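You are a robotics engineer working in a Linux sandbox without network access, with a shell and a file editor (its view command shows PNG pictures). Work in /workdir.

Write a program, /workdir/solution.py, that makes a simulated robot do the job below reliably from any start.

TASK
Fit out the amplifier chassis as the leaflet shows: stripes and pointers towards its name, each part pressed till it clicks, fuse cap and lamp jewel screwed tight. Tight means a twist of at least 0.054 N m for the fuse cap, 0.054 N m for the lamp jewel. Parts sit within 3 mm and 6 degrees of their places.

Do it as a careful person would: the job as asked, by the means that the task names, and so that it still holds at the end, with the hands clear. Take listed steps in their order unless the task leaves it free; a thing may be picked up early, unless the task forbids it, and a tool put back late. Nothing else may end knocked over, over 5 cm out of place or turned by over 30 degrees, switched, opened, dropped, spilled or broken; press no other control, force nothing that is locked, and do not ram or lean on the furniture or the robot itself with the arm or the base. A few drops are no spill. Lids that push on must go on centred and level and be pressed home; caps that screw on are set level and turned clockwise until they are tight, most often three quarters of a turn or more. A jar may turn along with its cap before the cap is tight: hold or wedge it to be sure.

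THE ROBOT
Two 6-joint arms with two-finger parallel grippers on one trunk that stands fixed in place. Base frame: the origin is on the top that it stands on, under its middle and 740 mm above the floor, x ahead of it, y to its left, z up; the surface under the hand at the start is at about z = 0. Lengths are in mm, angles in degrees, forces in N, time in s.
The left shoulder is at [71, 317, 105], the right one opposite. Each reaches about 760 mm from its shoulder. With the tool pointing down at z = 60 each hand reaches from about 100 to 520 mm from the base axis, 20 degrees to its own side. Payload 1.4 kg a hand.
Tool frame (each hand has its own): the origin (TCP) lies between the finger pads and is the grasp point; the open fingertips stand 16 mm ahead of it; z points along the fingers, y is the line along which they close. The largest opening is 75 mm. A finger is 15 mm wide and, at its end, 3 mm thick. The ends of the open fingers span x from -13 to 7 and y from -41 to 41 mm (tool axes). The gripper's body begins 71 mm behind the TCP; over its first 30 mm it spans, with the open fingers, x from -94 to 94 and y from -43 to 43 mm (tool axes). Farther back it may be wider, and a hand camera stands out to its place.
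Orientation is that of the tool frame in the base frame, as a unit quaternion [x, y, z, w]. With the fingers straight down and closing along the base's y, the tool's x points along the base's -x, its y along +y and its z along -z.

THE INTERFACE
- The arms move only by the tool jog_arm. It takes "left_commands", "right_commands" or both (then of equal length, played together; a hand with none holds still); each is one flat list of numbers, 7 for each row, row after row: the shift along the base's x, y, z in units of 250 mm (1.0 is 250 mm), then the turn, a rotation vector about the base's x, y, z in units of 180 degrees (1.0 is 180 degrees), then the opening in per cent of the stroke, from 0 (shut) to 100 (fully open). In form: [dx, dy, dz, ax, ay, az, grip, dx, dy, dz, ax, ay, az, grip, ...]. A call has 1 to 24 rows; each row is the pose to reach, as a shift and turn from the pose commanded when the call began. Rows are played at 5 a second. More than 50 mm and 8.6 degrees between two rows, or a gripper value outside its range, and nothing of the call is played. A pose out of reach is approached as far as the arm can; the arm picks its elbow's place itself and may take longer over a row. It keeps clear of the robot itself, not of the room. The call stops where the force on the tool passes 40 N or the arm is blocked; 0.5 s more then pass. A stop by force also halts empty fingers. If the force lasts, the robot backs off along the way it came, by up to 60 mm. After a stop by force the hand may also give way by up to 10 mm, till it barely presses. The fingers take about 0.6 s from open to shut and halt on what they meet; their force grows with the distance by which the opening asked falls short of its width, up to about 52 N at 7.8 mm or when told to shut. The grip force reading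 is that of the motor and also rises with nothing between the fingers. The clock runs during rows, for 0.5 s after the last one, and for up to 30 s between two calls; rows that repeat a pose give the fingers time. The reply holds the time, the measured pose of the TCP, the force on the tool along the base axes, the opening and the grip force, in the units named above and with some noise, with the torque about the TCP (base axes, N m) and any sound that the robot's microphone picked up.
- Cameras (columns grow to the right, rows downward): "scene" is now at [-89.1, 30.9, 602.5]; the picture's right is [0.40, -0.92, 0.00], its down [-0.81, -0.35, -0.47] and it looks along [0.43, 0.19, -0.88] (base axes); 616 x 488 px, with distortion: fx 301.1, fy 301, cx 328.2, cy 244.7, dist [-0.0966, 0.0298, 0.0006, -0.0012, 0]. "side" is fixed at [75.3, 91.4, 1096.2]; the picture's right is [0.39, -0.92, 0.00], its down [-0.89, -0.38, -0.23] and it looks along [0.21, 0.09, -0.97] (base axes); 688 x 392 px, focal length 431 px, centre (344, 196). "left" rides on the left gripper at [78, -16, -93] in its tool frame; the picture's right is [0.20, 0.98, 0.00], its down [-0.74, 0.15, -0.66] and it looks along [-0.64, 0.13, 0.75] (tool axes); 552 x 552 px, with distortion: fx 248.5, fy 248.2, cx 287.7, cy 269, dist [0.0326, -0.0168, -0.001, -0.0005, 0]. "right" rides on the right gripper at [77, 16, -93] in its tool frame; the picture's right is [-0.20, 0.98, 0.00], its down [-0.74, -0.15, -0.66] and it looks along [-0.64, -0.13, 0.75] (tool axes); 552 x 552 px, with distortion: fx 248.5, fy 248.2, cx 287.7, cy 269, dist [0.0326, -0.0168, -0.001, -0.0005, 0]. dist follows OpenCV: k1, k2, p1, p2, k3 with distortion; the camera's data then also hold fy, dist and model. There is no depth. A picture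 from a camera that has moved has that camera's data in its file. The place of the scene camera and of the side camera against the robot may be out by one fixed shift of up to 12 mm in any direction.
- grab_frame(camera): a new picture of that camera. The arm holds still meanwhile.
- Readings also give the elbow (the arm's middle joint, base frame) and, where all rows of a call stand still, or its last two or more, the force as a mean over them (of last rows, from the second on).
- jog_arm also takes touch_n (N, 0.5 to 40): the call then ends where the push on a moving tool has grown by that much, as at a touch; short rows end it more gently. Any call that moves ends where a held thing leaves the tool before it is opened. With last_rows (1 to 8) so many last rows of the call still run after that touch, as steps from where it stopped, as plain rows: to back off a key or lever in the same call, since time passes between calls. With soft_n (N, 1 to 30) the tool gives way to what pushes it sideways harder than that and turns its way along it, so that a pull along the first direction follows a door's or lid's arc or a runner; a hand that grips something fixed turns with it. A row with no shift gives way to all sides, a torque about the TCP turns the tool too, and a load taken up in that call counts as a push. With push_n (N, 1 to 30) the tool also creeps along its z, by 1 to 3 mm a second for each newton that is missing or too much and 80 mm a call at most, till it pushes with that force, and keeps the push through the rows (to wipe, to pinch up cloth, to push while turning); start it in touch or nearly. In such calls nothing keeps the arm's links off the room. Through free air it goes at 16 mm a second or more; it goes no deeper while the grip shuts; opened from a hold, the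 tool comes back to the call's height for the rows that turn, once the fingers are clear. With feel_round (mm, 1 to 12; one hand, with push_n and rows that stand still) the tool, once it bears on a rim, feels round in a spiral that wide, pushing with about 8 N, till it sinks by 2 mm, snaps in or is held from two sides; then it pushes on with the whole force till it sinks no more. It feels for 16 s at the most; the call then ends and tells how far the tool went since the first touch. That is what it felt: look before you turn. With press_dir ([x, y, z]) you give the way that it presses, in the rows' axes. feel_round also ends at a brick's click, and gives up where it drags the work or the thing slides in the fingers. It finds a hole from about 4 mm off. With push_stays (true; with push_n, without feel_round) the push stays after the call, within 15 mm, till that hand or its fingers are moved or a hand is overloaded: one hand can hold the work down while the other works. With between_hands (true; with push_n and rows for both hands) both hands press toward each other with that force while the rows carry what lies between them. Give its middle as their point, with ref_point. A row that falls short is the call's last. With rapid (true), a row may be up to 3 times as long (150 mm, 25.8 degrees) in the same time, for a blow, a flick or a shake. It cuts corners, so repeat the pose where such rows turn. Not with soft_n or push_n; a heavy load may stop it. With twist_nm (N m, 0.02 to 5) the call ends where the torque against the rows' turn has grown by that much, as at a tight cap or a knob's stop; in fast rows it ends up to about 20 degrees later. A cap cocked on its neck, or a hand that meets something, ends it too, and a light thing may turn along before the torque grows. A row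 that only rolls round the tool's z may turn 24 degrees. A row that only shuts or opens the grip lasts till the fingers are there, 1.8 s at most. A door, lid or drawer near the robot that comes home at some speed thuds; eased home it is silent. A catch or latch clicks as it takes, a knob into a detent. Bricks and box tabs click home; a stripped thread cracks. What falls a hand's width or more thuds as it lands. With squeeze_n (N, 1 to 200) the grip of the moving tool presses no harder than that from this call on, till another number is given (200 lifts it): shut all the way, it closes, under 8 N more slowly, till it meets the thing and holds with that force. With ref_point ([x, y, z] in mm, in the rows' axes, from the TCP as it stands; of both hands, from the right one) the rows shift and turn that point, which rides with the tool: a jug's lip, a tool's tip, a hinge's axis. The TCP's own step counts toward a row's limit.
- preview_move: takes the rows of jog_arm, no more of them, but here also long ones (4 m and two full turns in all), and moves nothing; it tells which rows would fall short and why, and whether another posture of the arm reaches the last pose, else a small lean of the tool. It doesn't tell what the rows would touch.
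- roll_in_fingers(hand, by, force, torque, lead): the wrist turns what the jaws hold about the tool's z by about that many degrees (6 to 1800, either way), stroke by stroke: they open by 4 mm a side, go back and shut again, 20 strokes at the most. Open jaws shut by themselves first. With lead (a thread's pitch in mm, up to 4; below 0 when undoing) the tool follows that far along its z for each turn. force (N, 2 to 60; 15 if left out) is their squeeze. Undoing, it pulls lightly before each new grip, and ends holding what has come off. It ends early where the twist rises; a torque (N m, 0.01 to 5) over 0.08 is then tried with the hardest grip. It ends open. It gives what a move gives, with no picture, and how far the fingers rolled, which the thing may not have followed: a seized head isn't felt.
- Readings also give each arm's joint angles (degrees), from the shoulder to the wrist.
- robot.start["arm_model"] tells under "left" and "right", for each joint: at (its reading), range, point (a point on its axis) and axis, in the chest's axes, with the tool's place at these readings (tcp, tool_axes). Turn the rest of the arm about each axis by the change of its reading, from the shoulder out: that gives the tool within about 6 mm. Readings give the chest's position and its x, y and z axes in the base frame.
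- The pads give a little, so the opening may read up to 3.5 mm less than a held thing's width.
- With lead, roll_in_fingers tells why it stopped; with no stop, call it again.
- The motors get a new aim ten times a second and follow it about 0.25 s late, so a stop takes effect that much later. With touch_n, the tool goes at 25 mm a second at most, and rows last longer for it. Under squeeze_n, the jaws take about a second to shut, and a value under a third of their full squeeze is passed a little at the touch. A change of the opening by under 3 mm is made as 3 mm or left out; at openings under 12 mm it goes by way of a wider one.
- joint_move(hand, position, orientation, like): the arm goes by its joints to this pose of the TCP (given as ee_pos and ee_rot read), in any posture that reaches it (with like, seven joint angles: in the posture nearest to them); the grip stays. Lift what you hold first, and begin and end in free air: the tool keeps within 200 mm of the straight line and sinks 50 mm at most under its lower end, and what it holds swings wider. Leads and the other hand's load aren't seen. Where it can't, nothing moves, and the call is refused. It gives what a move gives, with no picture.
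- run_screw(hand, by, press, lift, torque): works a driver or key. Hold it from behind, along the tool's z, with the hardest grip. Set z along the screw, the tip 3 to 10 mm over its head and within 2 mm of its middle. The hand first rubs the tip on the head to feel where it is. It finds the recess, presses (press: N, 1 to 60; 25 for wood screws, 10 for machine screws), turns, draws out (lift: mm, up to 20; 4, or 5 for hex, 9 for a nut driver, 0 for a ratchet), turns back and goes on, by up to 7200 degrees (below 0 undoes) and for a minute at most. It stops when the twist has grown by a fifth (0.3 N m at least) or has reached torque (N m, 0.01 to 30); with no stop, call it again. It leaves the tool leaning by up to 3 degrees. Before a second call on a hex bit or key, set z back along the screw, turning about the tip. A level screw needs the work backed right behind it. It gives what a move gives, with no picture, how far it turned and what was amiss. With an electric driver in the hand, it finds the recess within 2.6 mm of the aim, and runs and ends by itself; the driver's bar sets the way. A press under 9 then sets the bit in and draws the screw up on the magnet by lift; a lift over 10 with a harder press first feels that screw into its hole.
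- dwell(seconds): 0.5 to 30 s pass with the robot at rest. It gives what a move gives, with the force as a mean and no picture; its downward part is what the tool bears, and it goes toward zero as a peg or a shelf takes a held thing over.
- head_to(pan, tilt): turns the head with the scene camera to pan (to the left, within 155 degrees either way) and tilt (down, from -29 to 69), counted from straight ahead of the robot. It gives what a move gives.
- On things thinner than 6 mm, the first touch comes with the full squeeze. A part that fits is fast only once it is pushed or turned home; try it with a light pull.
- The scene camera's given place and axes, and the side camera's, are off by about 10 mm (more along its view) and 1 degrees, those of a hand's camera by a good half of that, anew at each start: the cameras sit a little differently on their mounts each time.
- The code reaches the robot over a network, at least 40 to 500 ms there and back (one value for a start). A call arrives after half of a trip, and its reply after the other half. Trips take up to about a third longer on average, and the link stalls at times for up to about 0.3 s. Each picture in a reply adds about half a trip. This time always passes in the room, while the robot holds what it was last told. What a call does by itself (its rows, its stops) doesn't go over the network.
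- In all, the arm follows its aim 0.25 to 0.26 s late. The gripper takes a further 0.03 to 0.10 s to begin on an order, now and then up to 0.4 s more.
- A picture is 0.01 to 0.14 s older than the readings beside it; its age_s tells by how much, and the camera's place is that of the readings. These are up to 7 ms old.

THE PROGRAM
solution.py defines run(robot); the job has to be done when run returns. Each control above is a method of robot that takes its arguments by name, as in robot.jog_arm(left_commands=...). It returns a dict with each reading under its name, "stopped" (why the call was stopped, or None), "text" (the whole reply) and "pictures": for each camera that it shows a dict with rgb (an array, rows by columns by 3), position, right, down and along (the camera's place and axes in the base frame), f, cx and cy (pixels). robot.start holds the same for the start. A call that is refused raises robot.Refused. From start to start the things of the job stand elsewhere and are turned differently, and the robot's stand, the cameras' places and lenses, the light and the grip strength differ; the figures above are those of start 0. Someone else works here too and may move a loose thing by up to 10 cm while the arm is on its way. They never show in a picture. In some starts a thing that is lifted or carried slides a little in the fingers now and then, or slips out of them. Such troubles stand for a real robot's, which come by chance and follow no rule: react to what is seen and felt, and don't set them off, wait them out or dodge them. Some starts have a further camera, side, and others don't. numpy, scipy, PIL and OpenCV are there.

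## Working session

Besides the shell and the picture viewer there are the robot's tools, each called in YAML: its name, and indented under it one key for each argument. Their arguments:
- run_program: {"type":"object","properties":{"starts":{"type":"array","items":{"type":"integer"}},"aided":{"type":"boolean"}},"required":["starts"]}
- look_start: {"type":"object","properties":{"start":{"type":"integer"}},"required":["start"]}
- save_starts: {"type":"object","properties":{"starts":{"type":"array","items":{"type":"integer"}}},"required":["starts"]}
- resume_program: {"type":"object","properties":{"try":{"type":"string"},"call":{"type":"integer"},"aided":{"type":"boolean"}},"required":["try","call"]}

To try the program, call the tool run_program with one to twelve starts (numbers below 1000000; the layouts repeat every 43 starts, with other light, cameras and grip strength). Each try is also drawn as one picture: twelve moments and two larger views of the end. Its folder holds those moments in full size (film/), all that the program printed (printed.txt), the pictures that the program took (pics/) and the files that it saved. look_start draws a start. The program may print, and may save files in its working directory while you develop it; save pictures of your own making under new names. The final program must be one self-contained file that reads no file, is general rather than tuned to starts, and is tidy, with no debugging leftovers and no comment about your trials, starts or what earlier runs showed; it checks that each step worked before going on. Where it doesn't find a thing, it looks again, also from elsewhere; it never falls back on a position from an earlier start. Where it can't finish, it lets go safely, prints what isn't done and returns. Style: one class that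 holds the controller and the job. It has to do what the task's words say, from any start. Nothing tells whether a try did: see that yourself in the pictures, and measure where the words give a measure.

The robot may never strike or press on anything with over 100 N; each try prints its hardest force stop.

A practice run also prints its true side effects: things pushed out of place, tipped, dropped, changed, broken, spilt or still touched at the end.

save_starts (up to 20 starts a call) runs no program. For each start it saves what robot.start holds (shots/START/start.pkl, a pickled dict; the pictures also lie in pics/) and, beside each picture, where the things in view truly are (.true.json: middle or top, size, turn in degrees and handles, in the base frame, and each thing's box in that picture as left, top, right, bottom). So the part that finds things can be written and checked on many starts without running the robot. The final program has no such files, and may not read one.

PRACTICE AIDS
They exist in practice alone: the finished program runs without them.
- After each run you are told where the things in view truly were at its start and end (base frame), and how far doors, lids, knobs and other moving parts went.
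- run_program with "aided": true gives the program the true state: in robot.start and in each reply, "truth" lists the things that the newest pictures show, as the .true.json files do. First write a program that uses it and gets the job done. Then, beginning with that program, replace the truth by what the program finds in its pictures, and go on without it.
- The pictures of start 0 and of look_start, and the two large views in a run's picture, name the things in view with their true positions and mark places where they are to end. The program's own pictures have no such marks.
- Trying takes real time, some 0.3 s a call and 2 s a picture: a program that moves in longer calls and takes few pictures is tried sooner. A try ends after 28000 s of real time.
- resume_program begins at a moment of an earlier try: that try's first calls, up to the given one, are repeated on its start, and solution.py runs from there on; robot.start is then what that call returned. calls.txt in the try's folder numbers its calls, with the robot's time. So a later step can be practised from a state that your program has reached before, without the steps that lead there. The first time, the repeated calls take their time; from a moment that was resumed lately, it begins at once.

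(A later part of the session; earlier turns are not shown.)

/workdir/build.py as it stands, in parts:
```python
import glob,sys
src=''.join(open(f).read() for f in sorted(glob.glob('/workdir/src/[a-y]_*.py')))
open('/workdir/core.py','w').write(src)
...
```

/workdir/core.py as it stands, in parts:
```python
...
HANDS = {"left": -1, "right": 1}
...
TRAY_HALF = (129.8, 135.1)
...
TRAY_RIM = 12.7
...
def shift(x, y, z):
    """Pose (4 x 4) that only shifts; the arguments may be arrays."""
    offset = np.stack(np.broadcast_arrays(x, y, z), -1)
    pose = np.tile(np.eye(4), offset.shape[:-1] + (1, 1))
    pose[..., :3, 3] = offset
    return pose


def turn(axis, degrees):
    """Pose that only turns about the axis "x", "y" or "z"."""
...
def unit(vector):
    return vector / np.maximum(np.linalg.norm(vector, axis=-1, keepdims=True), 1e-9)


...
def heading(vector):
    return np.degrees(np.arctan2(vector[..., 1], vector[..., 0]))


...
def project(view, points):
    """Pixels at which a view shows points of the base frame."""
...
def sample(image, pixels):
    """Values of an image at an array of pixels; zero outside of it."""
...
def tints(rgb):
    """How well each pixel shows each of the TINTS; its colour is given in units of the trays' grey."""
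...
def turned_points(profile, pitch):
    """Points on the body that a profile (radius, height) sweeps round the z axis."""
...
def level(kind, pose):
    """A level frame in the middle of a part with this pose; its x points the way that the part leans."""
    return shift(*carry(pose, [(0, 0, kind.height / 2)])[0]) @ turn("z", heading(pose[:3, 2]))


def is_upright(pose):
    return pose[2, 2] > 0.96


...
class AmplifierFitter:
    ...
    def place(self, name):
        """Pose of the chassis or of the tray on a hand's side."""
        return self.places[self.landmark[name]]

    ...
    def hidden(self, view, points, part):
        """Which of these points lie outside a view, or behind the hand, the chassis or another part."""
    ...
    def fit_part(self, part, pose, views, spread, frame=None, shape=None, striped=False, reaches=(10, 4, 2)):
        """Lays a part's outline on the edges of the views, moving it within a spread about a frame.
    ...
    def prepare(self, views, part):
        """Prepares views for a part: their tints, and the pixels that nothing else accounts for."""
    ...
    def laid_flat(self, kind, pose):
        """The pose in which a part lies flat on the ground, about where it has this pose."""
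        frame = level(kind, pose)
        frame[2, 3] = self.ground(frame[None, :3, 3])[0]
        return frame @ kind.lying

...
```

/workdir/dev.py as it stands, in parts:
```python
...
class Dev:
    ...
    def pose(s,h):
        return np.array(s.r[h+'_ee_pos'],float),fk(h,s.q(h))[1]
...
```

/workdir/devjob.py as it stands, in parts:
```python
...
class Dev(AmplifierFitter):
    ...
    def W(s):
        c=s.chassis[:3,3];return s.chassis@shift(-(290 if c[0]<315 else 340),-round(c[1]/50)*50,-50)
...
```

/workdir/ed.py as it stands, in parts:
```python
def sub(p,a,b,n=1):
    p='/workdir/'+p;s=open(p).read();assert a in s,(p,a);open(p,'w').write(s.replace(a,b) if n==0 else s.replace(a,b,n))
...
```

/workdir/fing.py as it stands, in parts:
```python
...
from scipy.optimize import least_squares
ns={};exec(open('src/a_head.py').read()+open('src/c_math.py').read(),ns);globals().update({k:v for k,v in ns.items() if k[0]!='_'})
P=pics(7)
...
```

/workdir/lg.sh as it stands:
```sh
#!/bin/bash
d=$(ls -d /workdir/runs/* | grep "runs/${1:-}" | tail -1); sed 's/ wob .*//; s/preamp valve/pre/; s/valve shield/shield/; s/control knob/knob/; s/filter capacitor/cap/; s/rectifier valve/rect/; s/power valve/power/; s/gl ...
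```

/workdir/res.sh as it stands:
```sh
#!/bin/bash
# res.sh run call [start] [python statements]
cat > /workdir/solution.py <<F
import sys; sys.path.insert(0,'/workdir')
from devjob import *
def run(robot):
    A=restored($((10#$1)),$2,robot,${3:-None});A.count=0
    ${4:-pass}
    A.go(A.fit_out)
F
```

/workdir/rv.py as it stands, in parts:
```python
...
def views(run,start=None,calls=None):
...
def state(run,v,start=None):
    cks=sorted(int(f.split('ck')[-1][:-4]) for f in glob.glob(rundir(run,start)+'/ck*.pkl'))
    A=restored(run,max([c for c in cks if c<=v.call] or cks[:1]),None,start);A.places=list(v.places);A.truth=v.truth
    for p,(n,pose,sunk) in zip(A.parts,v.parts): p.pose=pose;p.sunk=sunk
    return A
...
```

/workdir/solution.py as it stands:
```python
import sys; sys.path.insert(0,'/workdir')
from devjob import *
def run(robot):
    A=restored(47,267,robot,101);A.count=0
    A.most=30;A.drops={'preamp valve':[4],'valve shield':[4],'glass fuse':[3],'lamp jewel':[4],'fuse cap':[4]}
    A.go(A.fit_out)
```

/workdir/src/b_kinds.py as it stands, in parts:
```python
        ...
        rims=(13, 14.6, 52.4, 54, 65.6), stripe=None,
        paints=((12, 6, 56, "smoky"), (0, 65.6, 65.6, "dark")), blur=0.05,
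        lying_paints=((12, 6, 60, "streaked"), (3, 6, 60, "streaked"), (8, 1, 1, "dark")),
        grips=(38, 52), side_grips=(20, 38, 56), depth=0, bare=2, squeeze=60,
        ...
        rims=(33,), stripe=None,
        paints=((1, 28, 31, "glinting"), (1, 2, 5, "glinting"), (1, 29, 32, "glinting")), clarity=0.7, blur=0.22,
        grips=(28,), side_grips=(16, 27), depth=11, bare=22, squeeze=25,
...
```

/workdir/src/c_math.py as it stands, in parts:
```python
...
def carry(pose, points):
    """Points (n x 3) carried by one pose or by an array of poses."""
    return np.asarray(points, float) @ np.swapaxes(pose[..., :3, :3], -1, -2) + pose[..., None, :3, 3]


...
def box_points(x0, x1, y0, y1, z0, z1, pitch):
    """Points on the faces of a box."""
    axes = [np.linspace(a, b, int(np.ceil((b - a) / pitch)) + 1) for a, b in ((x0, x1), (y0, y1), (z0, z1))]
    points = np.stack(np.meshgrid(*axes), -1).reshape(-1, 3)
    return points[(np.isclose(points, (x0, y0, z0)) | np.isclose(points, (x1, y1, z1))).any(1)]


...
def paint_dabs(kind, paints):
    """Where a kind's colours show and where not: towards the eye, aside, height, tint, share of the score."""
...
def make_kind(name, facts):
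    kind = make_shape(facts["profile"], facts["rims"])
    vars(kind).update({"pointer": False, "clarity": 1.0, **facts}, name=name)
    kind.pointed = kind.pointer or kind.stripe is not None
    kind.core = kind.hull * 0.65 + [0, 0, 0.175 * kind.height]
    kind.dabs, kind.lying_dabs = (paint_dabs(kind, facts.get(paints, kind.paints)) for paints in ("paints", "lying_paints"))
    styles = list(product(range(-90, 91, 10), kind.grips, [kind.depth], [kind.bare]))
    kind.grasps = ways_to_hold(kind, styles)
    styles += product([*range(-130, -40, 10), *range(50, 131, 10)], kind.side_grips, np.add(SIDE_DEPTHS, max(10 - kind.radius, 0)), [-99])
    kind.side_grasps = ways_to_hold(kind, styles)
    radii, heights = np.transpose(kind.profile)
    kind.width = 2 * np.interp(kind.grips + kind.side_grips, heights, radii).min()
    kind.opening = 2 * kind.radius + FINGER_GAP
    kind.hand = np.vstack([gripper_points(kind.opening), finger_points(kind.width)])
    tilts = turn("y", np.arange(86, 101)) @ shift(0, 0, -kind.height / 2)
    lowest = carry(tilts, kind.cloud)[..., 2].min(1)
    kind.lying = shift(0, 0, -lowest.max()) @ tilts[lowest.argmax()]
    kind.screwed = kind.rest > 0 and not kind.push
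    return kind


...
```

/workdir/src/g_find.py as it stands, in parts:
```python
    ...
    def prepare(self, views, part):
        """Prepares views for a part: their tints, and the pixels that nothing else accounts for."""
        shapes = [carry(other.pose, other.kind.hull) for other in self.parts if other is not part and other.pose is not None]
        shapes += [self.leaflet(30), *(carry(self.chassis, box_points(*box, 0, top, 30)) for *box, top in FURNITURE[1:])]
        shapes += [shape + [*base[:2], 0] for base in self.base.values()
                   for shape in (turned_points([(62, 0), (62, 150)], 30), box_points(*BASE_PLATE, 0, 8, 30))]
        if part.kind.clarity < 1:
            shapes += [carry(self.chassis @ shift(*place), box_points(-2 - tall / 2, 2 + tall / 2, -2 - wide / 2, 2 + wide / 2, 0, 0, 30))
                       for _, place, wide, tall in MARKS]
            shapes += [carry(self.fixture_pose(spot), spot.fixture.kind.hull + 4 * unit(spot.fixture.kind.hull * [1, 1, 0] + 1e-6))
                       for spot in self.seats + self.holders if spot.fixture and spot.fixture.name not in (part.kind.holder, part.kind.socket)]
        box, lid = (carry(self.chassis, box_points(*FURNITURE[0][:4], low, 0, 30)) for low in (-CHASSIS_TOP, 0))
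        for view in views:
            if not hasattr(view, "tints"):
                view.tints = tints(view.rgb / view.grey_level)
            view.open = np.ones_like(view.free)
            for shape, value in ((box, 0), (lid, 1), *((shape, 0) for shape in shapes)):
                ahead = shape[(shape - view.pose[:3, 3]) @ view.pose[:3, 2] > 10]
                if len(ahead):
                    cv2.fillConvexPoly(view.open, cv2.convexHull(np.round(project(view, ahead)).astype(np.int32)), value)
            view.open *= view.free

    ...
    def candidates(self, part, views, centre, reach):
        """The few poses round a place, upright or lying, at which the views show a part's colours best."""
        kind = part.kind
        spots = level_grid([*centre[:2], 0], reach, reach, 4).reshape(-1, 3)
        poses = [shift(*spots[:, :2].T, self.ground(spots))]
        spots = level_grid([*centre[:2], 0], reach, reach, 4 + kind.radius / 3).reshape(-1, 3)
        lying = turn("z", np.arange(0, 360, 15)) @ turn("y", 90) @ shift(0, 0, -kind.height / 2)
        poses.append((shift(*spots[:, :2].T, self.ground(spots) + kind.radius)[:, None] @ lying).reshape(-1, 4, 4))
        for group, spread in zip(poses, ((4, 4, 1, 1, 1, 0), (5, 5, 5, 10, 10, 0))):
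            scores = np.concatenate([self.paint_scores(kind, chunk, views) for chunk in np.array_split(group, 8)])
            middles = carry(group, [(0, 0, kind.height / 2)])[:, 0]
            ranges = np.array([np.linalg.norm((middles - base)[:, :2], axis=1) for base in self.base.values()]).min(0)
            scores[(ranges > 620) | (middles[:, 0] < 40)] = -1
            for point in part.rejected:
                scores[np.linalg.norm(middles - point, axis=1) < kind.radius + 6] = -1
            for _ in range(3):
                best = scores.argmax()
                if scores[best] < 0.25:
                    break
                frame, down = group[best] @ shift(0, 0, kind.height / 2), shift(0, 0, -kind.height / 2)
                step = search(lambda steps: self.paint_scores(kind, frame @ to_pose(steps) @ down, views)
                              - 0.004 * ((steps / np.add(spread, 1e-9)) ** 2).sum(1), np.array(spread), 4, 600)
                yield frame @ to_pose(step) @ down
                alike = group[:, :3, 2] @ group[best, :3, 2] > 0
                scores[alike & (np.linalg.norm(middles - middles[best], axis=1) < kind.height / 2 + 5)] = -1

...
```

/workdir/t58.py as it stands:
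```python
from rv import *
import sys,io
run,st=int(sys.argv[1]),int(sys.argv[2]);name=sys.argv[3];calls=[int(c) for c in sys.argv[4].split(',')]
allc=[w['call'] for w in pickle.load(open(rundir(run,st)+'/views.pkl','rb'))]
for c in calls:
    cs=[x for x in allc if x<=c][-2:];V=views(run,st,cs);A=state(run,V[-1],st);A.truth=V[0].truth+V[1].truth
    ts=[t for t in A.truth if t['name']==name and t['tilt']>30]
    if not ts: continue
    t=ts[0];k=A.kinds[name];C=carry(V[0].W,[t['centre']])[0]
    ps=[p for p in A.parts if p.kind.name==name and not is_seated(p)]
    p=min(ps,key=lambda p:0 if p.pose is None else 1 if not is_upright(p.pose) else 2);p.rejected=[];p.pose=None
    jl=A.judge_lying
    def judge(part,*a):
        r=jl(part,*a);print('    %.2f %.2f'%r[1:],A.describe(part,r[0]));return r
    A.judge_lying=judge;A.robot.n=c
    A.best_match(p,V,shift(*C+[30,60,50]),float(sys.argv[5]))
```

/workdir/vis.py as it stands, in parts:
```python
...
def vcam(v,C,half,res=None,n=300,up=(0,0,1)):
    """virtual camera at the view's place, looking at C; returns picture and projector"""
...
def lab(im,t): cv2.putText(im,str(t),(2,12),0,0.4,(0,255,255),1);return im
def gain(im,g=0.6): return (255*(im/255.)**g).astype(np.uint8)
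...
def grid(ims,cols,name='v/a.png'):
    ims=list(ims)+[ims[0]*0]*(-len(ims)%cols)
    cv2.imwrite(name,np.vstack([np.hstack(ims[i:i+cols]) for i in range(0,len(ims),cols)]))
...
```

```bash
cd /workdir && cat > /tmp/e3.py <<'EOF'
import sys; sys.path.insert(0,'/workdir')
from ed import *
sub('src/b_kinds.py','''((12, 6, 60, "streaked"), (3, 6, 60, "streaked"), (8, 1, 1, "dark"))''','''((12, 6, 60, "streaked"), (12, 1, 1, "glinting"), (10, 65, 65, "glinting"), (8, 1, 1, "dark"))''')
sub('src/g_find.py','''        if part.kind.clarity < 1:
''','''        if part.kind.lying_dabs is not part.kind.dabs:
            x, y = TRAY_HALF
            for side, rim in product(HANDS, ((-x, 7 - x, -y, y), (x - 7, x, -y, y), (-x, x, -y, 7 - y), (-x, x, y - 7, y))):
                shapes.append(carry(self.place(side), box_points(*np.add(rim, (-3, 3, -3, 3)), 0, TRAY_RIM, 30)))
        if part.kind.clarity < 1:
''')
sub('src/c_math.py','''    kind.dabs, kind.lying_dabs = (paint_dabs(kind, facts.get(paints, kind.paints)) for paints in ("paints", "lying_paints"))
''','''    kind.dabs = paint_dabs(kind, kind.paints)
    kind.lying_dabs = paint_dabs(kind, facts["lying_paints"]) if "lying_paints" in facts else kind.dabs
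''')
EOF
python3 /tmp/e3.py; python3 build.py; python3 t58.py 49 101 "valve shield" 483,669,678,682 280;python3 t58.py 49 101 "valve shield" 483,669,678,682 80
```

```text
    0.10 0.51 valve shield at [-6.8 -82.6 44.8] yaw -68.0 tilt 113.8 head 114 | err [-117.3 176.9 62.9] true yaw 101 tilt 90 foot -45
    0.04 0.20 valve shield at [-2.4 -88.6 38.9] yaw 64.2 tilt 110.2 head -115 | err [-114.2 116.8 58.8] true yaw 101 tilt 90 foot -45
    0.17 0.28 valve shield at [10.5 -78.2 23.7] yaw -37.3 tilt 81.0 head -39 | err [-64.0 133.9 59.7] true yaw 101 tilt 90 foot -45
 483     0s   match None
    0.12 0.45 valve shield at [91.8 -284.4 -14.8] yaw -76.2 tilt 95.4 head 97 | err [-13.5 -21.6 13.2] true yaw 101 tilt 90 foot -45
    0.20 0.25 valve shield at [91.9 -262.1 -45.1] yaw -163.0 tilt 75.1 head -157 | err [-38.3 -42.5 -5.9] true yaw 101 tilt 90 foot -45
    0.18 0.20 valve shield at [122.3 -248.3 -8.5] yaw 117.1 tilt 121.3 head -63 | err [32.9 -42.2 5.8] true yaw 101 tilt 90 foot -45
 669     0s   match None
    0.01 0.33 valve shield at [-6.2 -104.2 32.7] yaw 51.4 tilt 109.5 head -129 | err [-124.4 105.3 53.0] true yaw 101 tilt 90 foot -45
    0.30 0.58 valve shield at [31.5 -111.9 27.9] yaw -67.4 tilt 109.8 head 117 | err [-80.8 147.2 48.1] true yaw 101 tilt 90 foot -45
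    0.15 0.29 valve shield at [14.0 -88.5 23.2] yaw 70.7 tilt 90.3 head -45 | err [-62.4 120.9 54.1] true yaw 101 tilt 90 foot -45
 678     0s   match valve shield at [31.5 -111.9 27.9] yaw -67.4 tilt 109.8 head 117 | err [-80.8 147.2 48.1] true yaw 101 tilt 90 foot -45
    0.50 0.40 valve shield at [94.5 -199.1 -32.1] yaw 102.2 tilt 90.3 head -79 | err [-0.5 0.4 -1.3] true yaw 101 tilt 90 foot -45
    0.10 0.31 valve shield at [71.3 -458.3 -37.2] yaw -4.5 tilt 90.1 head -180 | err [-65.3 -226.5 -6.2] true yaw 101 tilt 90 foot -45
    0.39 0.15 valve shield at [89.3 -201.2 -35.9] yaw 84.2 tilt 82.5 head 82 | err [-6.1 61.3 -0.8] true yaw 101 tilt 90 foot -45
 682     0s   match valve shield at [94.5 -199.1 -32.1] yaw 102.2 tilt 90.3 head -79 | err [-0.5 0.4 -1.3] true yaw 101 tilt 90 foot -45
    0.34 0.31 valve shield at [110.4 -264.7 -32.0] yaw 99.2 tilt 89.8 head 101 | err [3.1 -2.4 -0.9] true yaw 101 tilt 90 foot -45
    0.19 0.25 valve shield at [14.8 -81.0 21.6] yaw -31.5 tilt 74.0 head -23 | err [-55.9 138.8 61.5] true yaw 101 tilt 90 foot -45
    0.26 0.22 valve shield at [111.3 -199.4 -32.3] yaw 88.9 tilt 90.1 head -90 | err [10.5 -0.5 -1.3] true yaw 101 tilt 90 foot -45
 483     0s   match None
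    0.12 0.45 valve shield at [91.8 -284.4 -14.8] yaw -76.2 tilt 95.4 head 97 | err [-13.5 -21.6 13.2] true yaw 101 tilt 90 foot -45
    0.17 0.29 valve shield at [115.7 -176.4 -20.3] yaw 175.1 tilt 97.8 head -5 | err [47.1 51.0 6.3] true yaw 101 tilt 90 foot -45
    0.09 0.27 valve shield at [86.8 -196.7 -32.3] yaw -67.7 tilt 89.9 head -69 | err [-2.6 4.5 -1.2] true yaw 101 tilt 90 foot -45
 669     0s   match None
    0.41 0.40 valve shield at [93.8 -196.1 -30.7] yaw 101.5 tilt 90.6 head -79 | err [-0.8 3.6 0.0] true yaw 101 tilt 90 foot -45
    0.04 0.26 valve shield at [97.5 -176.5 -1.3] yaw 81.4 tilt 87.2 head 91 | err [-2.9 86.5 31.2] true yaw 101 tilt 90 foot -45
    0.13 0.15 valve shield at [111.2 -221.8 -19.0] yaw -97.2 tilt 98.3 head 90 | err [10.9 40.7 7.3] true yaw 101 tilt 90 foot -45
 678     0s   match valve shield at [93.8 -196.1 -30.7] yaw 101.5 tilt 90.6 head -79 | err [-0.8 3.6 0.0] true yaw 101 tilt 90 foot -45
    0.50 0.40 valve shield at [94.5 -199.1 -32.1] yaw 102.2 tilt 90.3 head -79 | err [-0.5 0.4 -1.3] true yaw 101 tilt 90 foot -45
    0.39 0.15 valve shield at [89.3 -201.2 -35.9] yaw 84.2 tilt 82.5 head 82 | err [-6.1 61.3 -0.8] true yaw 101 tilt 90 foot -45
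    0.10 0.38 valve shield at [94.3 -172.4 18.5] yaw -87.0 tilt 104.0 head 91 | err [-5.5 89.8 41.8] true yaw 101 tilt 90 foot -45
 682     0s   match valve shield at [94.5 -199.1 -32.1] yaw 102.2 tilt 90.3 head -79 | err [-0.5 0.4 -1.3] true yaw 101 tilt 90 foot -45
```

```bash
cd /workdir && cat > /tmp/e4.py <<'EOF'
import sys; sys.path.insert(0,'/workdir')
from ed import *
sub('src/g_find.py','''        if part.kind.lying_dabs is not part.kind.dabs:
''','''        if part.kind.faint:
''')
sub('src/g_find.py','''        if part.kind.clarity < 1:
''','')
sub('src/c_math.py','''    kind.dabs = paint_dabs(kind, kind.paints)
    kind.lying_dabs = paint_dabs(kind, facts["lying_paints"]) if "lying_paints" in facts else kind.dabs
''','''    kind.dabs, kind.lying_dabs = paint_dabs(kind, kind.paints), paint_dabs(kind, facts.get("lying_paints", kind.paints))
''')
sub('src/c_math.py','"clarity": 1.0,','"clarity": 1.0, "faint": False,')
sub('src/b_kinds.py','clarity=0.7,','faint=True, clarity=0.7,')
sub('src/b_kinds.py','''(0, 65.6, 65.6, "dark")), blur''','''(0, 65.6, 65.6, "dark")), faint=True, blur''')
sub('src/g_find.py','for _ in range(3):\n                best = scores','for _ in range(5 if kind.faint else 3):\n                best = scores')
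EOF
python3 /tmp/e4.py; python3 build.py; python3 t58.py 49 101 "valve shield" 483,669,678,682 280;python3 t58.py 49 101 "valve shield" 483,669,678,682 80
```

```text
    0.34 0.31 valve shield at [110.4 -264.7 -32.0] yaw 99.2 tilt 89.8 head 101 | err [3.1 -2.4 -0.9] true yaw 101 tilt 90 foot -45
    0.11 0.20 valve shield at [-82.8 -46.0 12.8] yaw -124.5 tilt 90.0 head 53 | err [-161.4 213.0 43.8] true yaw 101 tilt 90 foot -45
    0.35 0.00 valve shield at [-100.8 85.2 -34.1] yaw 61.0 tilt 98.6 head -119 | err [-212.8 291.6 -8.0] true yaw 101 tilt 90 foot -45
    0.09 0.17 valve shield at [6.6 -94.9 11.6] yaw 155.1 tilt 69.6 head 155 | err [-119.3 150.6 53.8] true yaw 101 tilt 90 foot -45
    0.07 0.12 valve shield at [-73.3 -373.9 -32.1] yaw -88.9 tilt 90.1 head 91 | err [-151.3 -29.7 -19.2] true yaw -1 tilt 0 foot -45
 483     0s   match None
    0.12 0.45 valve shield at [91.8 -284.4 -14.8] yaw -76.2 tilt 95.4 head 97 | err [-13.5 -21.6 13.2] true yaw 101 tilt 90 foot -45
    0.20 0.25 valve shield at [91.9 -262.1 -45.1] yaw -163.0 tilt 75.1 head -157 | err [-38.3 -42.5 -5.9] true yaw 101 tilt 90 foot -45
    0.18 0.20 valve shield at [122.3 -248.3 -8.5] yaw 117.1 tilt 121.3 head -63 | err [32.9 -42.2 5.8] true yaw 101 tilt 90 foot -45
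    0.19 0.21 valve shield at [33.7 -282.8 -32.2] yaw -172.6 tilt 90.1 head 8 | err [-36.4 -46.8 -1.2] true yaw 101 tilt 90 foot -45
    0.17 0.29 valve shield at [115.7 -176.4 -20.3] yaw 175.1 tilt 97.8 head -5 | err [47.1 51.0 6.3] true yaw 101 tilt 90 foot -45
 669     0s   match None
    0.41 0.40 valve shield at [93.8 -196.1 -30.7] yaw 101.5 tilt 90.6 head -79 | err [-0.8 3.6 0.0] true yaw 101 tilt 90 foot -45
    0.12 0.46 valve shield at [76.1 -417.3 -9.5] yaw 27.7 tilt 103.3 head -151 | err [-55.4 -200.4 14.1] true yaw 101 tilt 90 foot -45
    0.04 0.26 valve shield at [97.5 -176.5 -1.3] yaw 81.4 tilt 87.2 head 91 | err [-2.9 86.5 31.2] true yaw 101 tilt 90 foot -45
    0.13 0.15 valve shield at [111.2 -221.8 -19.0] yaw -97.2 tilt 98.3 head 90 | err [10.9 40.7 7.3] true yaw 101 tilt 90 foot -45
    0.31 0.42 valve shield at [107.2 -262.8 -31.0] yaw 117.6 tilt 89.9 head 101 | err [-0.1 -0.4 -0.0] true yaw 101 tilt 90 foot -45
 678     0s   match valve shield at [93.8 -196.1 -30.7] yaw 101.5 tilt 90.6 head -79 | err [-0.8 3.6 0.0] true yaw 101 tilt 90 foot -45
    0.50 0.40 valve shield at [94.5 -199.1 -32.1] yaw 102.2 tilt 90.3 head -79 | err [-0.5 0.4 -1.3] true yaw 101 tilt 90 foot -45
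    0.10 0.31 valve shield at [71.3 -458.3 -37.2] yaw -4.5 tilt 90.1 head -180 | err [-65.3 -226.5 -6.2] true yaw 101 tilt 90 foot -45
    0.39 0.15 valve shield at [89.3 -201.2 -35.9] yaw 84.2 tilt 82.5 head 82 | err [-6.1 61.3 -0.8] true yaw 101 tilt 90 foot -45
    0.10 0.38 valve shield at [94.3 -172.4 18.5] yaw -87.0 tilt 104.0 head 91 | err [-5.5 89.8 41.8] true yaw 101 tilt 90 foot -45
    0.24 0.10 valve shield at [143.5 -226.5 -34.2] yaw 146.6 tilt 71.4 head 146 | err [17.6 21.0 7.0] true yaw 101 tilt 90 foot -45
 682     0s   match valve shield at [94.5 -199.1 -32.1] yaw 102.2 tilt 90.3 head -79 | err [-0.5 0.4 -1.3] true yaw 101 tilt 90 foot -45
    0.34 0.31 valve shield at [110.4 -264.7 -32.0] yaw 99.2 tilt 89.8 head 101 | err [3.1 -2.4 -0.9] true yaw 101 tilt 90 foot -45
    0.26 0.22 valve shield at [111.3 -199.4 -32.3] yaw 88.9 tilt 90.1 head -90 | err [10.5 -0.5 -1.3] true yaw 101 tilt 90 foot -45
    0.02 0.21 valve shield at [96.7 -194.1 -37.3] yaw 92.8 tilt 89.9 head 91 | err [-3.8 69.0 -6.2] true yaw 101 tilt 90 foot -45
    0.17 0.16 valve shield at [89.2 -115.5 -37.2] yaw -106.3 tilt 89.8 head -105 | err [-19.0 85.0 -6.1] true yaw 101 tilt 90 foot -45
    0.19 0.15 valve shield at [107.0 -136.1 -23.7] yaw 99.0 tilt 98.0 head -86 | err [9.2 63.2 2.9] true yaw 101 tilt 90 foot -45
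 483     0s   match None
    0.12 0.45 valve shield at [91.8 -284.4 -14.8] yaw -76.2 tilt 95.4 head 97 | err [-13.5 -21.6 13.2] true yaw 101 tilt 90 foot -45
    0.17 0.29 valve shield at [115.7 -176.4 -20.3] yaw 175.1 tilt 97.8 head -5 | err [47.1 51.0 6.3] true yaw 101 tilt 90 foot -45
    0.09 0.27 valve shield at [86.8 -196.7 -32.3] yaw -67.7 tilt 89.9 head -69 | err [-2.6 4.5 -1.2] true yaw 101 tilt 90 foot -45
    0.03 0.38 valve shield at [93.4 -201.6 -13.3] yaw -7.6 tilt 99.6 head 164 | err [-37.4 38.5 12.4] true yaw 101 tilt 90 foot -45
    0.24 0.20 valve shield at [110.3 -236.5 -22.5] yaw -147.4 tilt 95.0 head 35 | err [35.4 12.4 5.7] true yaw 101 tilt 90 foot -45
 669     0s   match None
    0.41 0.40 valve shield at [93.8 -196.1 -30.7] yaw 101.5 tilt 90.6 head -79 | err [-0.8 3.6 0.0] true yaw 101 tilt 90 foot -45
    0.04 0.26 valve shield at [97.5 -176.5 -1.3] yaw 81.4 tilt 87.2 head 91 | err [-2.9 86.5 31.2] true yaw 101 tilt 90 foot -45
    0.13 0.15 valve shield at [111.2 -221.8 -19.0] yaw -97.2 tilt 98.3 head 90 | err [10.9 40.7 7.3] true yaw 101 tilt 90 foot -45
    0.31 0.42 valve shield at [107.2 -262.8 -31.0] yaw 117.6 tilt 89.9 head 101 | err [-0.1 -0.4 -0.0] true yaw 101 tilt 90 foot -45
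    0.19 0.16 valve shield at [96.4 -137.1 -37.2] yaw -93.0 tilt 89.9 head -93 | err [-5.0 62.0 -6.1] true yaw 101 tilt 90 foot -45
 678     0s   match valve shield at [93.8 -196.1 -30.7] yaw 101.5 tilt 90.6 head -79 | err [-0.8 3.6 0.0] true yaw 101 tilt 90 foot -45
    0.50 0.40 valve shield at [94.5 -199.1 -32.1] yaw 102.2 tilt 90.3 head -79 | err [-0.5 0.4 -1.3] true yaw 101 tilt 90 foot -45
    0.39 0.15 valve shield at [89.3 -201.2 -35.9] yaw 84.2 tilt 82.5 head 82 | err [-6.1 61.3 -0.8] true yaw 101 tilt 90 foot -45
    0.10 0.38 valve shield at [94.3 -172.4 18.5] yaw -87.0 tilt 104.0 head 91 | err [-5.5 89.8 41.8] true yaw 101 tilt 90 foot -45
    0.24 0.10 valve shield at [143.5 -226.5 -34.2] yaw 146.6 tilt 71.4 head 146 | err [17.6 21.0 7.0] true yaw 101 tilt 90 foot -45
    0.03 0.23 valve shield at [97.5 -121.4 -37.2] yaw -89.3 tilt 89.9 head -90 | err [-2.3 77.6 -6.2] true yaw 101 tilt 90 foot -45
 682     0s   match valve shield at [94.5 -199.1 -32.1] yaw 102.2 tilt 90.3 head -79 | err [-0.5 0.4 -1.3] true yaw 101 tilt 90 foot -45
```

```bash
cd /workdir && ./res.sh 49 460 101 "A.most=14;A.drops={'valve shield':[4],'glass fuse':[3],'lamp jewel':[4],'fuse cap':[4],'control knob':[4]}"
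```

```text
(no output)
```

resume_program:
  try: "049_start101"
  call: 460
  aided: true

```text
start 101: the program ran to its end; ended at 3244 s after 727 calls; force stops 0; side effects: none; picture: runs/050_start101/film.png
truly, at the start (base frame, mm): filter capacitor middle [340.0, 390.0, 44.0], turned -87.0 degrees; filter capacitor middle [340.0, 230.0, 44.0], turned -80.0 degrees; rectifier valve middle [339.0, 569.0, 19.0], turned 130.0 degrees; power valve middle [417.0, 310.0, 51.0], turned -97.0 degrees; power valve middle [417.0, 230.0, 51.0], turned -95.0 degrees; preamp valve middle [263.0, 390.0, 38.0], turned -81.0 degrees; preamp valve middle [263.0, 310.0, 38.0], turned -102.0 degrees; preamp valve middle [263.0, 230.0, 38.0], turned -82.0 degrees; valve shield middle [417.0, -230.0, 37.0], turned -83.0 degrees; valve shield middle [417.0, -310.0, 37.0], turned -91.0 degrees; valve shield middle [417.0, -390.0, 37.0], turned -95.0 degrees; control knob middle [340.0, -230.0, 15.0], turned -95.0 degrees; control knob middle [340.0, -310.0, 15.0], turned -96.0 degrees; control knob middle [340.0, -390.0, 15.0], turned -91.0 degrees; fuse cap middle [263.0, -310.0, 18.0], turned -90.0 degrees; lamp jewel middle [263.0, -390.0, 15.0], turned -90.0 degrees
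truly, at the end (base frame, mm): filter capacitor middle [412.0, 31.0, 87.0], turned -89.0 degrees; filter capacitor middle [411.0, -31.0, 87.0], turned -90.0 degrees; rectifier valve middle [340.0, 108.0, 99.0], turned -89.0 degrees; power valve middle [340.0, 40.0, 94.0], turned -90.0 degrees; power valve middle [340.0, -28.0, 94.0], turned -90.0 degrees; preamp valve middle [270.0, 122.0, 81.0], turned -86.0 degrees; preamp valve middle [270.0, 70.0, 81.0], turned -90.0 degrees; preamp valve middle [318.0, 57.0, 59.0], turned -38.0 degrees; valve shield middle [391.0, -221.0, 37.0], turned -129.0 degrees; valve shield middle [270.0, 122.0, 80.0], turned -36.0 degrees; valve shield middle [270.0, 70.0, 80.0], turned -44.0 degrees; control knob middle [339.0, -231.0, 15.0], turned -95.0 degrees; control knob middle [340.0, -311.0, 15.0], turned -96.0 degrees; control knob middle [340.0, -391.0, 15.0], turned -91.0 degrees; fuse cap middle [263.0, -312.0, 18.0], turned -90.0 degrees; lamp jewel middle [263.0, -392.0, 15.0], turned -90.0 degrees
dropped on purpose
a valve shield is pushed aside at its place
no hand can bring a preamp valve to its place
no hand can bring a preamp valve to its place
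a preamp valve is not to be found
no hand can bring a preamp valve to its place
no hand can bring a preamp valve to its place
no hand can bring a preamp valve to its place
a preamp valve is not to be found
a preamp valve is not to be found
no hand can bring a preamp valve to its place
no hand can bring a preamp valve to its place
no hand can bring a preamp valve to its place
no hand can bring a preamp valve to its place
done 9
```

```bash
cd /workdir; W=190 ./lg.sh '050_start101$' | grep -v "settle" | head -120
```

```text
 460 1132s === seat 8 shield cpu 0
 460 1132s plan shield [77 -230.7 -44.8] right cost 17.7 tilt 10 az 20 h 52 yaw 340 via [-140 -50 -50] 1.3s
 460 1132s plan shield [76.7 -310.4 -44.9] right cost 18 tilt 10 az -50 h 52 yaw 40 via [-140 -70 -50] 1.3s
 460 1132s plan shield [76.6 -390.5 -45.1] right cost 17.9 tilt 10 az -40 h 52 yaw 50 via [-140 -70 -50] 1.3s
 460 1132s PICK right shield at [77 -230.7 -44.8] yaw -0.1 tilt 0.1
 465 1152s m True 0.24 0.37 shield at [77.8 -231.2 -45] yaw -0.1 | err [0.8 -1.2 0] T 7 tilt 0 foot -45 marks 0
 468 1159s m True 0.52 0.39 shield at [77.1 -230.7 -44.9] yaw -0.1 | err [0 -0.6 0.1] T 7 tilt 0 foot -45 marks 0
 471 1165s opening 26.7
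 472 1167s DROP shield [93.7 -180.1 62.5]
 473 1168s ! heard: thud
 474 1170s SETBACK dropped on purpose
 474 1170s === seat 8 shield cpu 7
 474 1170s LOCATE shield [94.9 -179.4 63.2]
 483 1188s match None
 487 1207s match None
 491 1228s match shield at [48.2 -210 -31.5] yaw 103.1 tilt 90.3 head -77 | err [0.6 2.9 -0.7] T -78 tilt 90 foot -49
 499 1265s match shield at [62.1 -276.5 -31.8] yaw -77.6 tilt 90.1 head 101 | err [0.8 -1.1 -0.8] T -78 tilt 90 foot -49
 499 1265s plan shield [77.5 -310 -44.9] right cost 19.2 tilt 0 az -80 h 52 yaw 240 via [-140 -70 -50] 1.4s
 499 1265s plan shield [77.5 -390.1 -45.1] right cost 19.2 tilt 10 az -20 h 52 yaw 10 via [-140 -70 -50] 1.3s
 499 1265s PICK right shield at [77.5 -310 -44.9] yaw 0 | err [0.5 0 0.1] T -1 tilt 0 foot -45
 504 1294s m True 0.56 0.46 shield at [76.9 -310.4 -45] yaw 0 | err [-0.1 -0.4 0] T -1 tilt 0 foot -45 marks 0
 507 1301s m True 0.53 0.37 shield at [76.6 -310.5 -45] yaw -0.1 | err [-0.4 -0.6 0] T -1 tilt 0 foot -45 marks 0
 510 1308s opening 26.7
 510 1308s PUT [-140 -70 -50] yaw 240
 516 1328s held shield at [-141.3 -70.7 -26.2] yaw -118.7 | err [0.7 0.4 -1.2] T -116 tilt 2 foot -26 sup 0.35 0.34 apart 1.6 marks 5
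 519 1336s held shield at [-140.5 -69.6 -45.5] yaw -119 | err [0.5 0.4 -0.5] T -116 tilt 2 foot -46 sup 0.35 0.36 apart 2 marks 5
 521 1341s lower [-0.2 2.3 0] F [-0.4 -1.1 0.8]
 526 1347s m True 0.35 0.38 shield at [-141.9 -67.7 -50] yaw -119.1 | err [1.1 0.3 0] T -116 tilt 0 foot -50 marks 7
 526 1347s === seat 8 shield cpu 79
 526 1347s plan shield [-141.9 -67.7 -50] left cost 9 tilt 10 az -50 h 52 yaw 50 final 0.3s
 526 1347s plan shield [77.2 -390.2 -45.1] right cost 18.9 tilt 20 az -60 h 51 yaw 90 via [-40 -100 0] 1.3s
 526 1347s PICK left shield at [-141.9 -67.7 -50] yaw -119.1 | err [1.1 0.3 0] T -116 tilt 0 foot -50
 534 1377s m True 0.61 0.27 shield at [-141.6 -67.7 -50] yaw -119.1 | err [1.3 0.3 0] T -116 tilt 0 foot -50 marks 3
 537 1384s m True 0.64 0.34 shield at [-140.7 -66.6 -49.8] yaw -119.1 | err [2.2 1.3 0.2] T -116 tilt 0 foot -50 marks 4
 540 1390s m True 0.66 0.36 shield at [-140.8 -66.6 -49.8] yaw -119.1 | err [2.2 1.4 0.2] T -116 tilt 0 foot -50 marks 4
 543 1397s opening 26.7
 543 1397s PUT [-70 122 -1.5] yaw 50
 548 1412s held shield at [-70.7 122.5 84.4] yaw 50.2 | err [-1.6 0.5 -0.6] T 54 tilt 0 foot 84 sup 0.32 0.28 apart 2.6 marks 8
 551 1419s held shield at [-69.7 121.8 64.6] yaw 50.2 | err [-1.8 -0.2 -0.4] T 54 tilt 0 foot 64 sup 0.32 0.28 apart 2.9 marks 6
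 554 1433s lower [-1.1 0.3 0.6] F [0 0.3 -0.1]
 554 1433s gap [-1.1 0.3 0.6] F [0 0.3 -0.1]
 555 1435s gap [-1.1 0.4 0.1] F [-0.4 0.3 6]
 556 1437s gap [-1.3 0.3 -0.2] F [-0.4 1.5 12.1]
 557 1439s gap [-1.6 0.5 -0.6] F [0 -0.2 17.8]
 558 1442s ! heard: snap
 558 1442s gap [-2.3 1.5 -2.7] F [-1 1.2 23.9]
 558 1442s gap [-2.3 1.5 -2.7] F [-1 1.2 23.9]
 559 1444s press True [-1.9 -0.2 -0.6]
 561 1448s === seat 9 shield cpu 87
 561 1448s plan shield [77.3 -390.3 -45.1] right cost 11.1 tilt 10 az 30 h 38 yaw 50 final 0.3s
 561 1448s PICK right shield at [77.3 -390.3 -45.1] yaw 0 | err [0.3 -0.3 -0.1] T -5 tilt 0 foot -45
 566 1463s m True 0.33 0.37 shield at [76.5 -390.1 -44.9] yaw 0 | err [-0.5 -0.1 0.1] T -5 tilt 0 foot -45 marks 0
 569 1470s m True 0.44 0.36 shield at [76.3 -390.1 -45.1] yaw 0 | err [-0.7 0 -0.1] T -5 tilt 0 foot -45 marks 0
 572 1476s opening 26.4
 572 1476s PUT [-70 70 -1.5] yaw 50
 575 1486s held shield at [-71.7 68.7 70.6] yaw 50 tilt 0.4 | err [0.4 0 -0.4] T 46 tilt 0 foot 71 sup 0.37 0.31 apart 0.8 marks 6
 578 1492s held shield at [-70.6 69.6 63.8] yaw 50 tilt 0.4 | err [0.4 -0.2 -0.2] T 46 tilt 0 foot 64 sup 0.39 0.33 apart 0.9 marks 6
 581 1506s lower [0.1 0.1 0.2] F [-1 -1.8 1.2]
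 581 1506s gap [0.1 0.1 0.2] F [-1 -1.8 1.2]
 582 1508s gap [-0.3 -0.3 -1.1] F [2 1.7 7.5]
 583 1510s gap [-1.4 -0.9 -2.2] F [0.5 1.8 12.7]
 584 1512s gap [-1.4 -1.7 -3.7] F [0 -0.2 17.2]
 585 1514s ! heard: snap
 585 1514s gap [-2.5 -3.2 -7] F [-1.2 0.4 24.3]
 585 1514s gap [-2.5 -3.2 -7] F [-1.2 0.4 24.3]
 586 1518s press True [0 0 -1]
 588 1522s === seat 10 shield cpu 92
 589 1523s plan shield [61.9 -276.9 -31.8] right cost 45.7 tilt 80 az -200 h 59 yaw 110 via [-40 -100 0] 7.3s
 589 1523s PICK right shield at [61.9 -276.9 -31.8] yaw -77.6 tilt 90.1 head 101 | err [0.7 -1.5 -0.8] T -78 tilt 90 foot -49
 594 1544s m True 0.29 0.31 shield at [63.3 -278.3 -32.4] yaw -77.9 tilt 90.1 head 103 | err [1.1 -3.2 -1.5] T -78 tilt 90 foot -49 marks 0
 600 1560s m True 0.27 0.34 shield at [63.1 -278.9 -31.9] yaw -77.3 tilt 90.5 head 103 | err [1 -3.7 -1.1] T -78 tilt 90 foot -49 marks 0
 606 1574s m True 0.29 0.34 shield at [63.3 -278.8 -31.7] yaw -77.3 tilt 90.5 head 103 | err [1.1 -3.6 -1] T -78 tilt 90 foot -49 marks 0
 610 1582s opening 26.1
 610 1582s PUT [-40 -100 0] yaw 110
 613 1591s held shield at [-41 -99.5 23.9] yaw 110.8 | err [0 2.5 -2.1] T -2 tilt 180 foot 25 sup 0.29 0.41 apart 1.9 marks 4
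 618 1606s held shield at [-38.8 -99.8 4.5] yaw 110.9 tilt 0.4 | err [0 2.3 -1.5] T -1 tilt 179 foot 6 sup 0.44 0.41 apart 1.4 marks 6
 620 1612s lower [-0.1 -0.2 -3.4] F [-0.6 0.5 -0.8]
 625 1619s m True 0.48 0.38 shield at [-40 -103.2 0.1] yaw 110.9 | err [0 -1.2 2.1] T -1 tilt 180 foot -2 marks 7
 625 1619s === seat 10 shield cpu 107
 626 1622s plan shield [-40 -103.2 0.1] right cost 10.4 tilt 10 az -110 h 38 yaw 190 final 0.3s
 626 1622s PICK right shield at [-40 -103.2 0.1] yaw 110.9 | err [0 -1.2 2.1] T -1 tilt 180 foot -2
 630 1633s m True 0.53 0.36 shield at [-40.7 -101.8 0] yaw 110.9 | err [-0.7 0.2 2] T -1 tilt 180 foot -2 marks 8
 633 1640s m True 0.31 0.31 shield at [-42.8 -101.8 0.1] yaw 110.9 | err [-2.8 0.3 2.1] T -1 tilt 180 foot -2 marks 6
 637 1649s m True 0.32 0.31 shield at [-42.3 -101.9 0] yaw 110.9 | err [-2.3 0.1 2] T -1 tilt 180 foot -2 marks 6
 640 1655s opening 26.4
 640 1655s PUT [-70 18 -1.5] yaw 190
 643 1663s held shield at [-70.5 18.7 84.5] yaw -170 | err [-0.5 -2.2 1.5] T 78 tilt 180 foot 83 sup 0.27 0.22 apart 1.3 marks 7
 646 1670s held shield at [-70.5 18.3 64.5] yaw -169.7 tilt 0.3 | err [-0.4 -2.6 1.5] T 79 tilt 180 foot 63 sup 0.26 0.21 apart 1.3 marks 7
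 649 1683s ! heard: pop
 649 1683s lower [7 12.4 11.7] F [2.4 2.3 7]
 650 1687s SETBACK a shield is pushed aside at its place
 650 1687s === seat 5 pre cpu 112
 650 1687s PUT [50 -220 -45] yaw 70
 654 1698s held shield at [50 -220.5 -20.7] yaw 70.9 tilt 0.2 | err [-1.1 0.5 4.3] T -39 tilt 179 foot -25 sup 0.28 0.24 apart 4.9 marks 0
 657 1705s held shield at [49.6 -219.9 -40.7] yaw 70.9 tilt 0.2 | err [-1.4 0.2 4.3] T -39 tilt 179 foot -45 sup 0.30 0.25 apart 1.1 marks 0
 659 1710s lower [-0.2 0.3 3.6] F [-0.9 0.5 2.9]
 664 1717s m True 0.42 0.27 shield at [52 -221.6 -45.1] yaw 70.9 | err [1 -0.6 -0.1] T -39 tilt 180 foot -45 marks 0
 664 1717s LOCATE pre [-69.7 17.6 2]
 673 1737s match pre at [-41 33 10.5] yaw 51.1 tilt 90 head 52 | err [-1.2 -1.2 1.5] T 52 tilt 90 foot -6
 682 1758s match pre at [-40.8 33 10.3] yaw 52.1 tilt 89.9 head 52 | err [-1 -1.1 1.4] T 52 tilt 90 foot -6
 682 1758s plan pre NONE 0.2s
 682 1758s SETBACK no hand can bring a pre to its place
 682 1758s === seat 5 pre cpu 125
 682 1758s LOCATE pre [-40.8 33 10.3]
 690 1774s match pre at [-40.7 33.2 10.5] yaw 52.1 tilt 89.9 head 52 | err [-0.9 -0.9 1.6] T 52 tilt 90 foot -6
 698 1792s match pre at [-37.3 32 0.8] yaw 57.2 tilt 79.7 head 56 | err [0.7 -1.4 -3] T 52 tilt 90 foot -6
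 698 1792s plan pre NONE 0.2s
 698 1792s SETBACK no hand can bring a pre to its place
 698 1792s === seat 5 pre cpu 135
 698 1792s LOCATE pre [-37.3 32 0.8]
 707 1812s match None
 711 1822s match None
 715 1832s match None
 719 1846s match None
 725 1868s match None
 729 1878s match None
 734 1894s match pre at [-24.4 85 -0.1] yaw 0.9 | err [-1.9 28 19.9] T 52 tilt 90 foot -6
 745 1925s match None
 750 1937s match None
 754 1949s match None
```

```bash
cd /workdir && cat > t59.py <<'EOF'
from rv import *
ims=[]
for run,calls in ((49,[478,483,665,669,673,678,682,686,691]),(50,[487,491,495,499,594,600,606])):
  for v in views(run,101,calls):
    A=state(run,v,101);ts=[t for t in v.truth if t['name']=='valve shield' and t['tilt']>30]
    if not ts: continue
    t=ts[0];k=A.kinds['valve shield'];C=carry(v.W,[t['centre']])[0]
    p=[p for p in A.parts if p.kind is k and (p.pose is None or not is_upright(p.pose))][0];p.sunk=0;A.prepare([v],p)
    P=A.laid_flat(k,shift(*C)@v.W@shift(*-v.W[:3,3]*0)[:]*0+shift(*C)@turn('z',t['yaw']+(180 if run==49 else 0))@turn('y',90)@shift(0,0,-33))
    ring=turned_points([(8.5,0),(8.6,0)],3);out=[]
    for h,s in ((0,-1),(k.height,1)):
        pts=carry(P,ring+[0,0,h]);f=s*unit(v.pose[:3,3]-pts[0])@P[:3,2]
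        if f>0.1: out.append('%s f%.2f hid%d dark %.2f'%('foot' if s<0 else 'top',f,A.hidden(v,pts,p).sum(),sample(np.float32(v.tints[0]),project(v,pts)).mean()))
    print(run,v.call,out)
    im,pr=vcam(v,C,50,n=260);ims.append(lab(gain(im,0.7),f'{run} {v.call}'))
grid(ims,5)
EOF
python3 t59.py
```

```text
49 478 ['top f0.14 hid0 dark 0.00']
49 483 []
49 665 ['top f0.58 hid37 dark 0.00']
49 669 ['top f0.47 hid0 dark 0.00']
49 673 []
49 678 []
49 682 ['top f0.20 hid37 dark 0.20']
49 686 ['top f0.16 hid0 dark 0.00']
49 691 []
50 487 ['top f0.23 hid37 dark 0.00']
50 491 []
50 495 []
50 499 ['top f0.19 hid0 dark 0.00']
50 594 []
50 600 []
50 606 []
```

View /workdir/v/a.png

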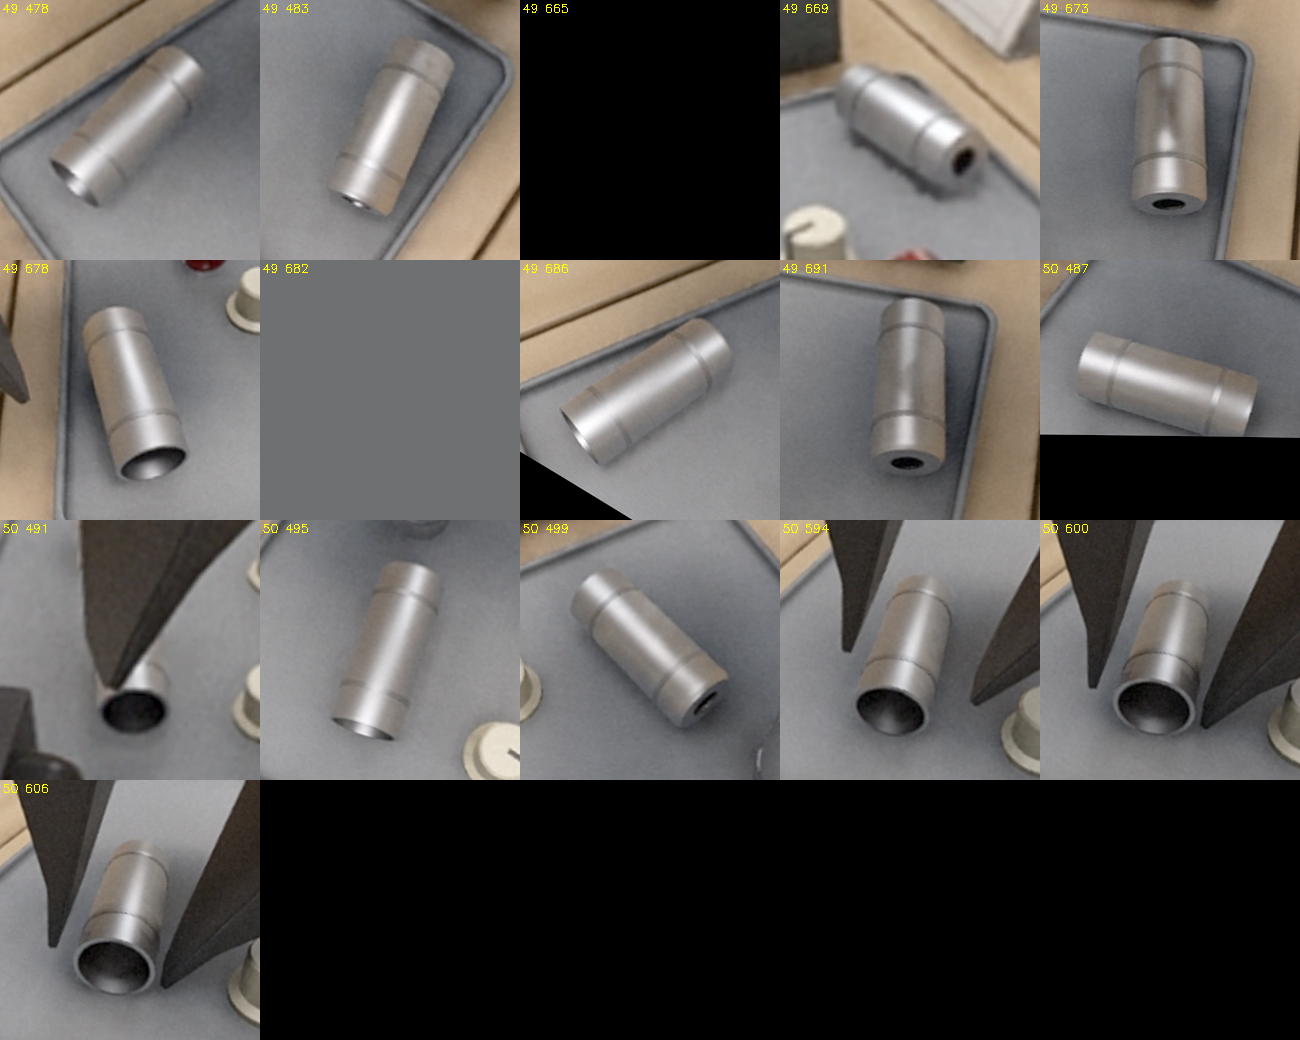

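```bash
cd /workdir && cat > t59.py <<'EOF'
from rv import *
ims=[]
for run,calls in ((49,[478,483,669,673,678,686,691]),(50,[487,491,495,499,594,600,606])):
  for v in views(run,101,calls):
    A=state(run,v,101);ts=[t for t in v.truth if t['name']=='valve shield' and t['tilt']>30]
    if not ts: continue
    t=ts[0];k=A.kinds['valve shield'];C=carry(v.W,[t['centre']])[0]
    p=[p for p in A.parts if p.kind is k and (p.pose is None or not is_upright(p.pose))][0];p.sunk=0;A.prepare([v],p)
    P=A.laid_flat(k,shift(*C)@turn('z',t['yaw']+heading(v.W[:3,0])+(180 if run==49 else 0))@turn('y',90)@shift(0,0,-33))
    P=A.fit_part(p,P,[v],(2,2,1,0,1,3),level(k,P))[0]
    ring=turned_points([(8.5,0),(8.6,0)],3);out=[]
    for h,s in ((0,-1),(k.height,1)):
        pts=carry(P,ring+[0,0,h]);f=s*unit(v.pose[:3,3]-pts.mean(0))@P[:3,2]
        c=carry(P,ring*0.25+[0,0,h]);D=lambda x:sample(np.float32(v.tints[0]),project(v,x)).mean()
        if f>0.1: out.append('%s f%.2f hid%d dark %.2f upper %.2f centre %.2f'%('foot' if s<0 else 'top',f,A.hidden(v,pts,p).sum(),D(pts),D(pts[pts[:,2]>pts[:,2].mean()]),D(c)))
    print(run,v.call,out)
EOF
python3 t59.py
```

```text
49 478 ['top f0.14 hid0 dark 0.00 upper 0.00 centre 0.00']
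49 483 []
49 669 ['top f0.50 hid0 dark 0.00 upper 0.00 centre 0.00']
49 673 []
49 678 []
49 686 ['top f0.18 hid0 dark 0.00 upper 0.00 centre 0.00']
49 691 []
50 487 ['top f0.24 hid37 dark 0.00 upper 0.00 centre 0.00']
50 491 []
50 495 []
50 499 ['top f0.17 hid0 dark 0.00 upper 0.00 centre 0.00']
50 594 []
50 600 []
50 606 []
```

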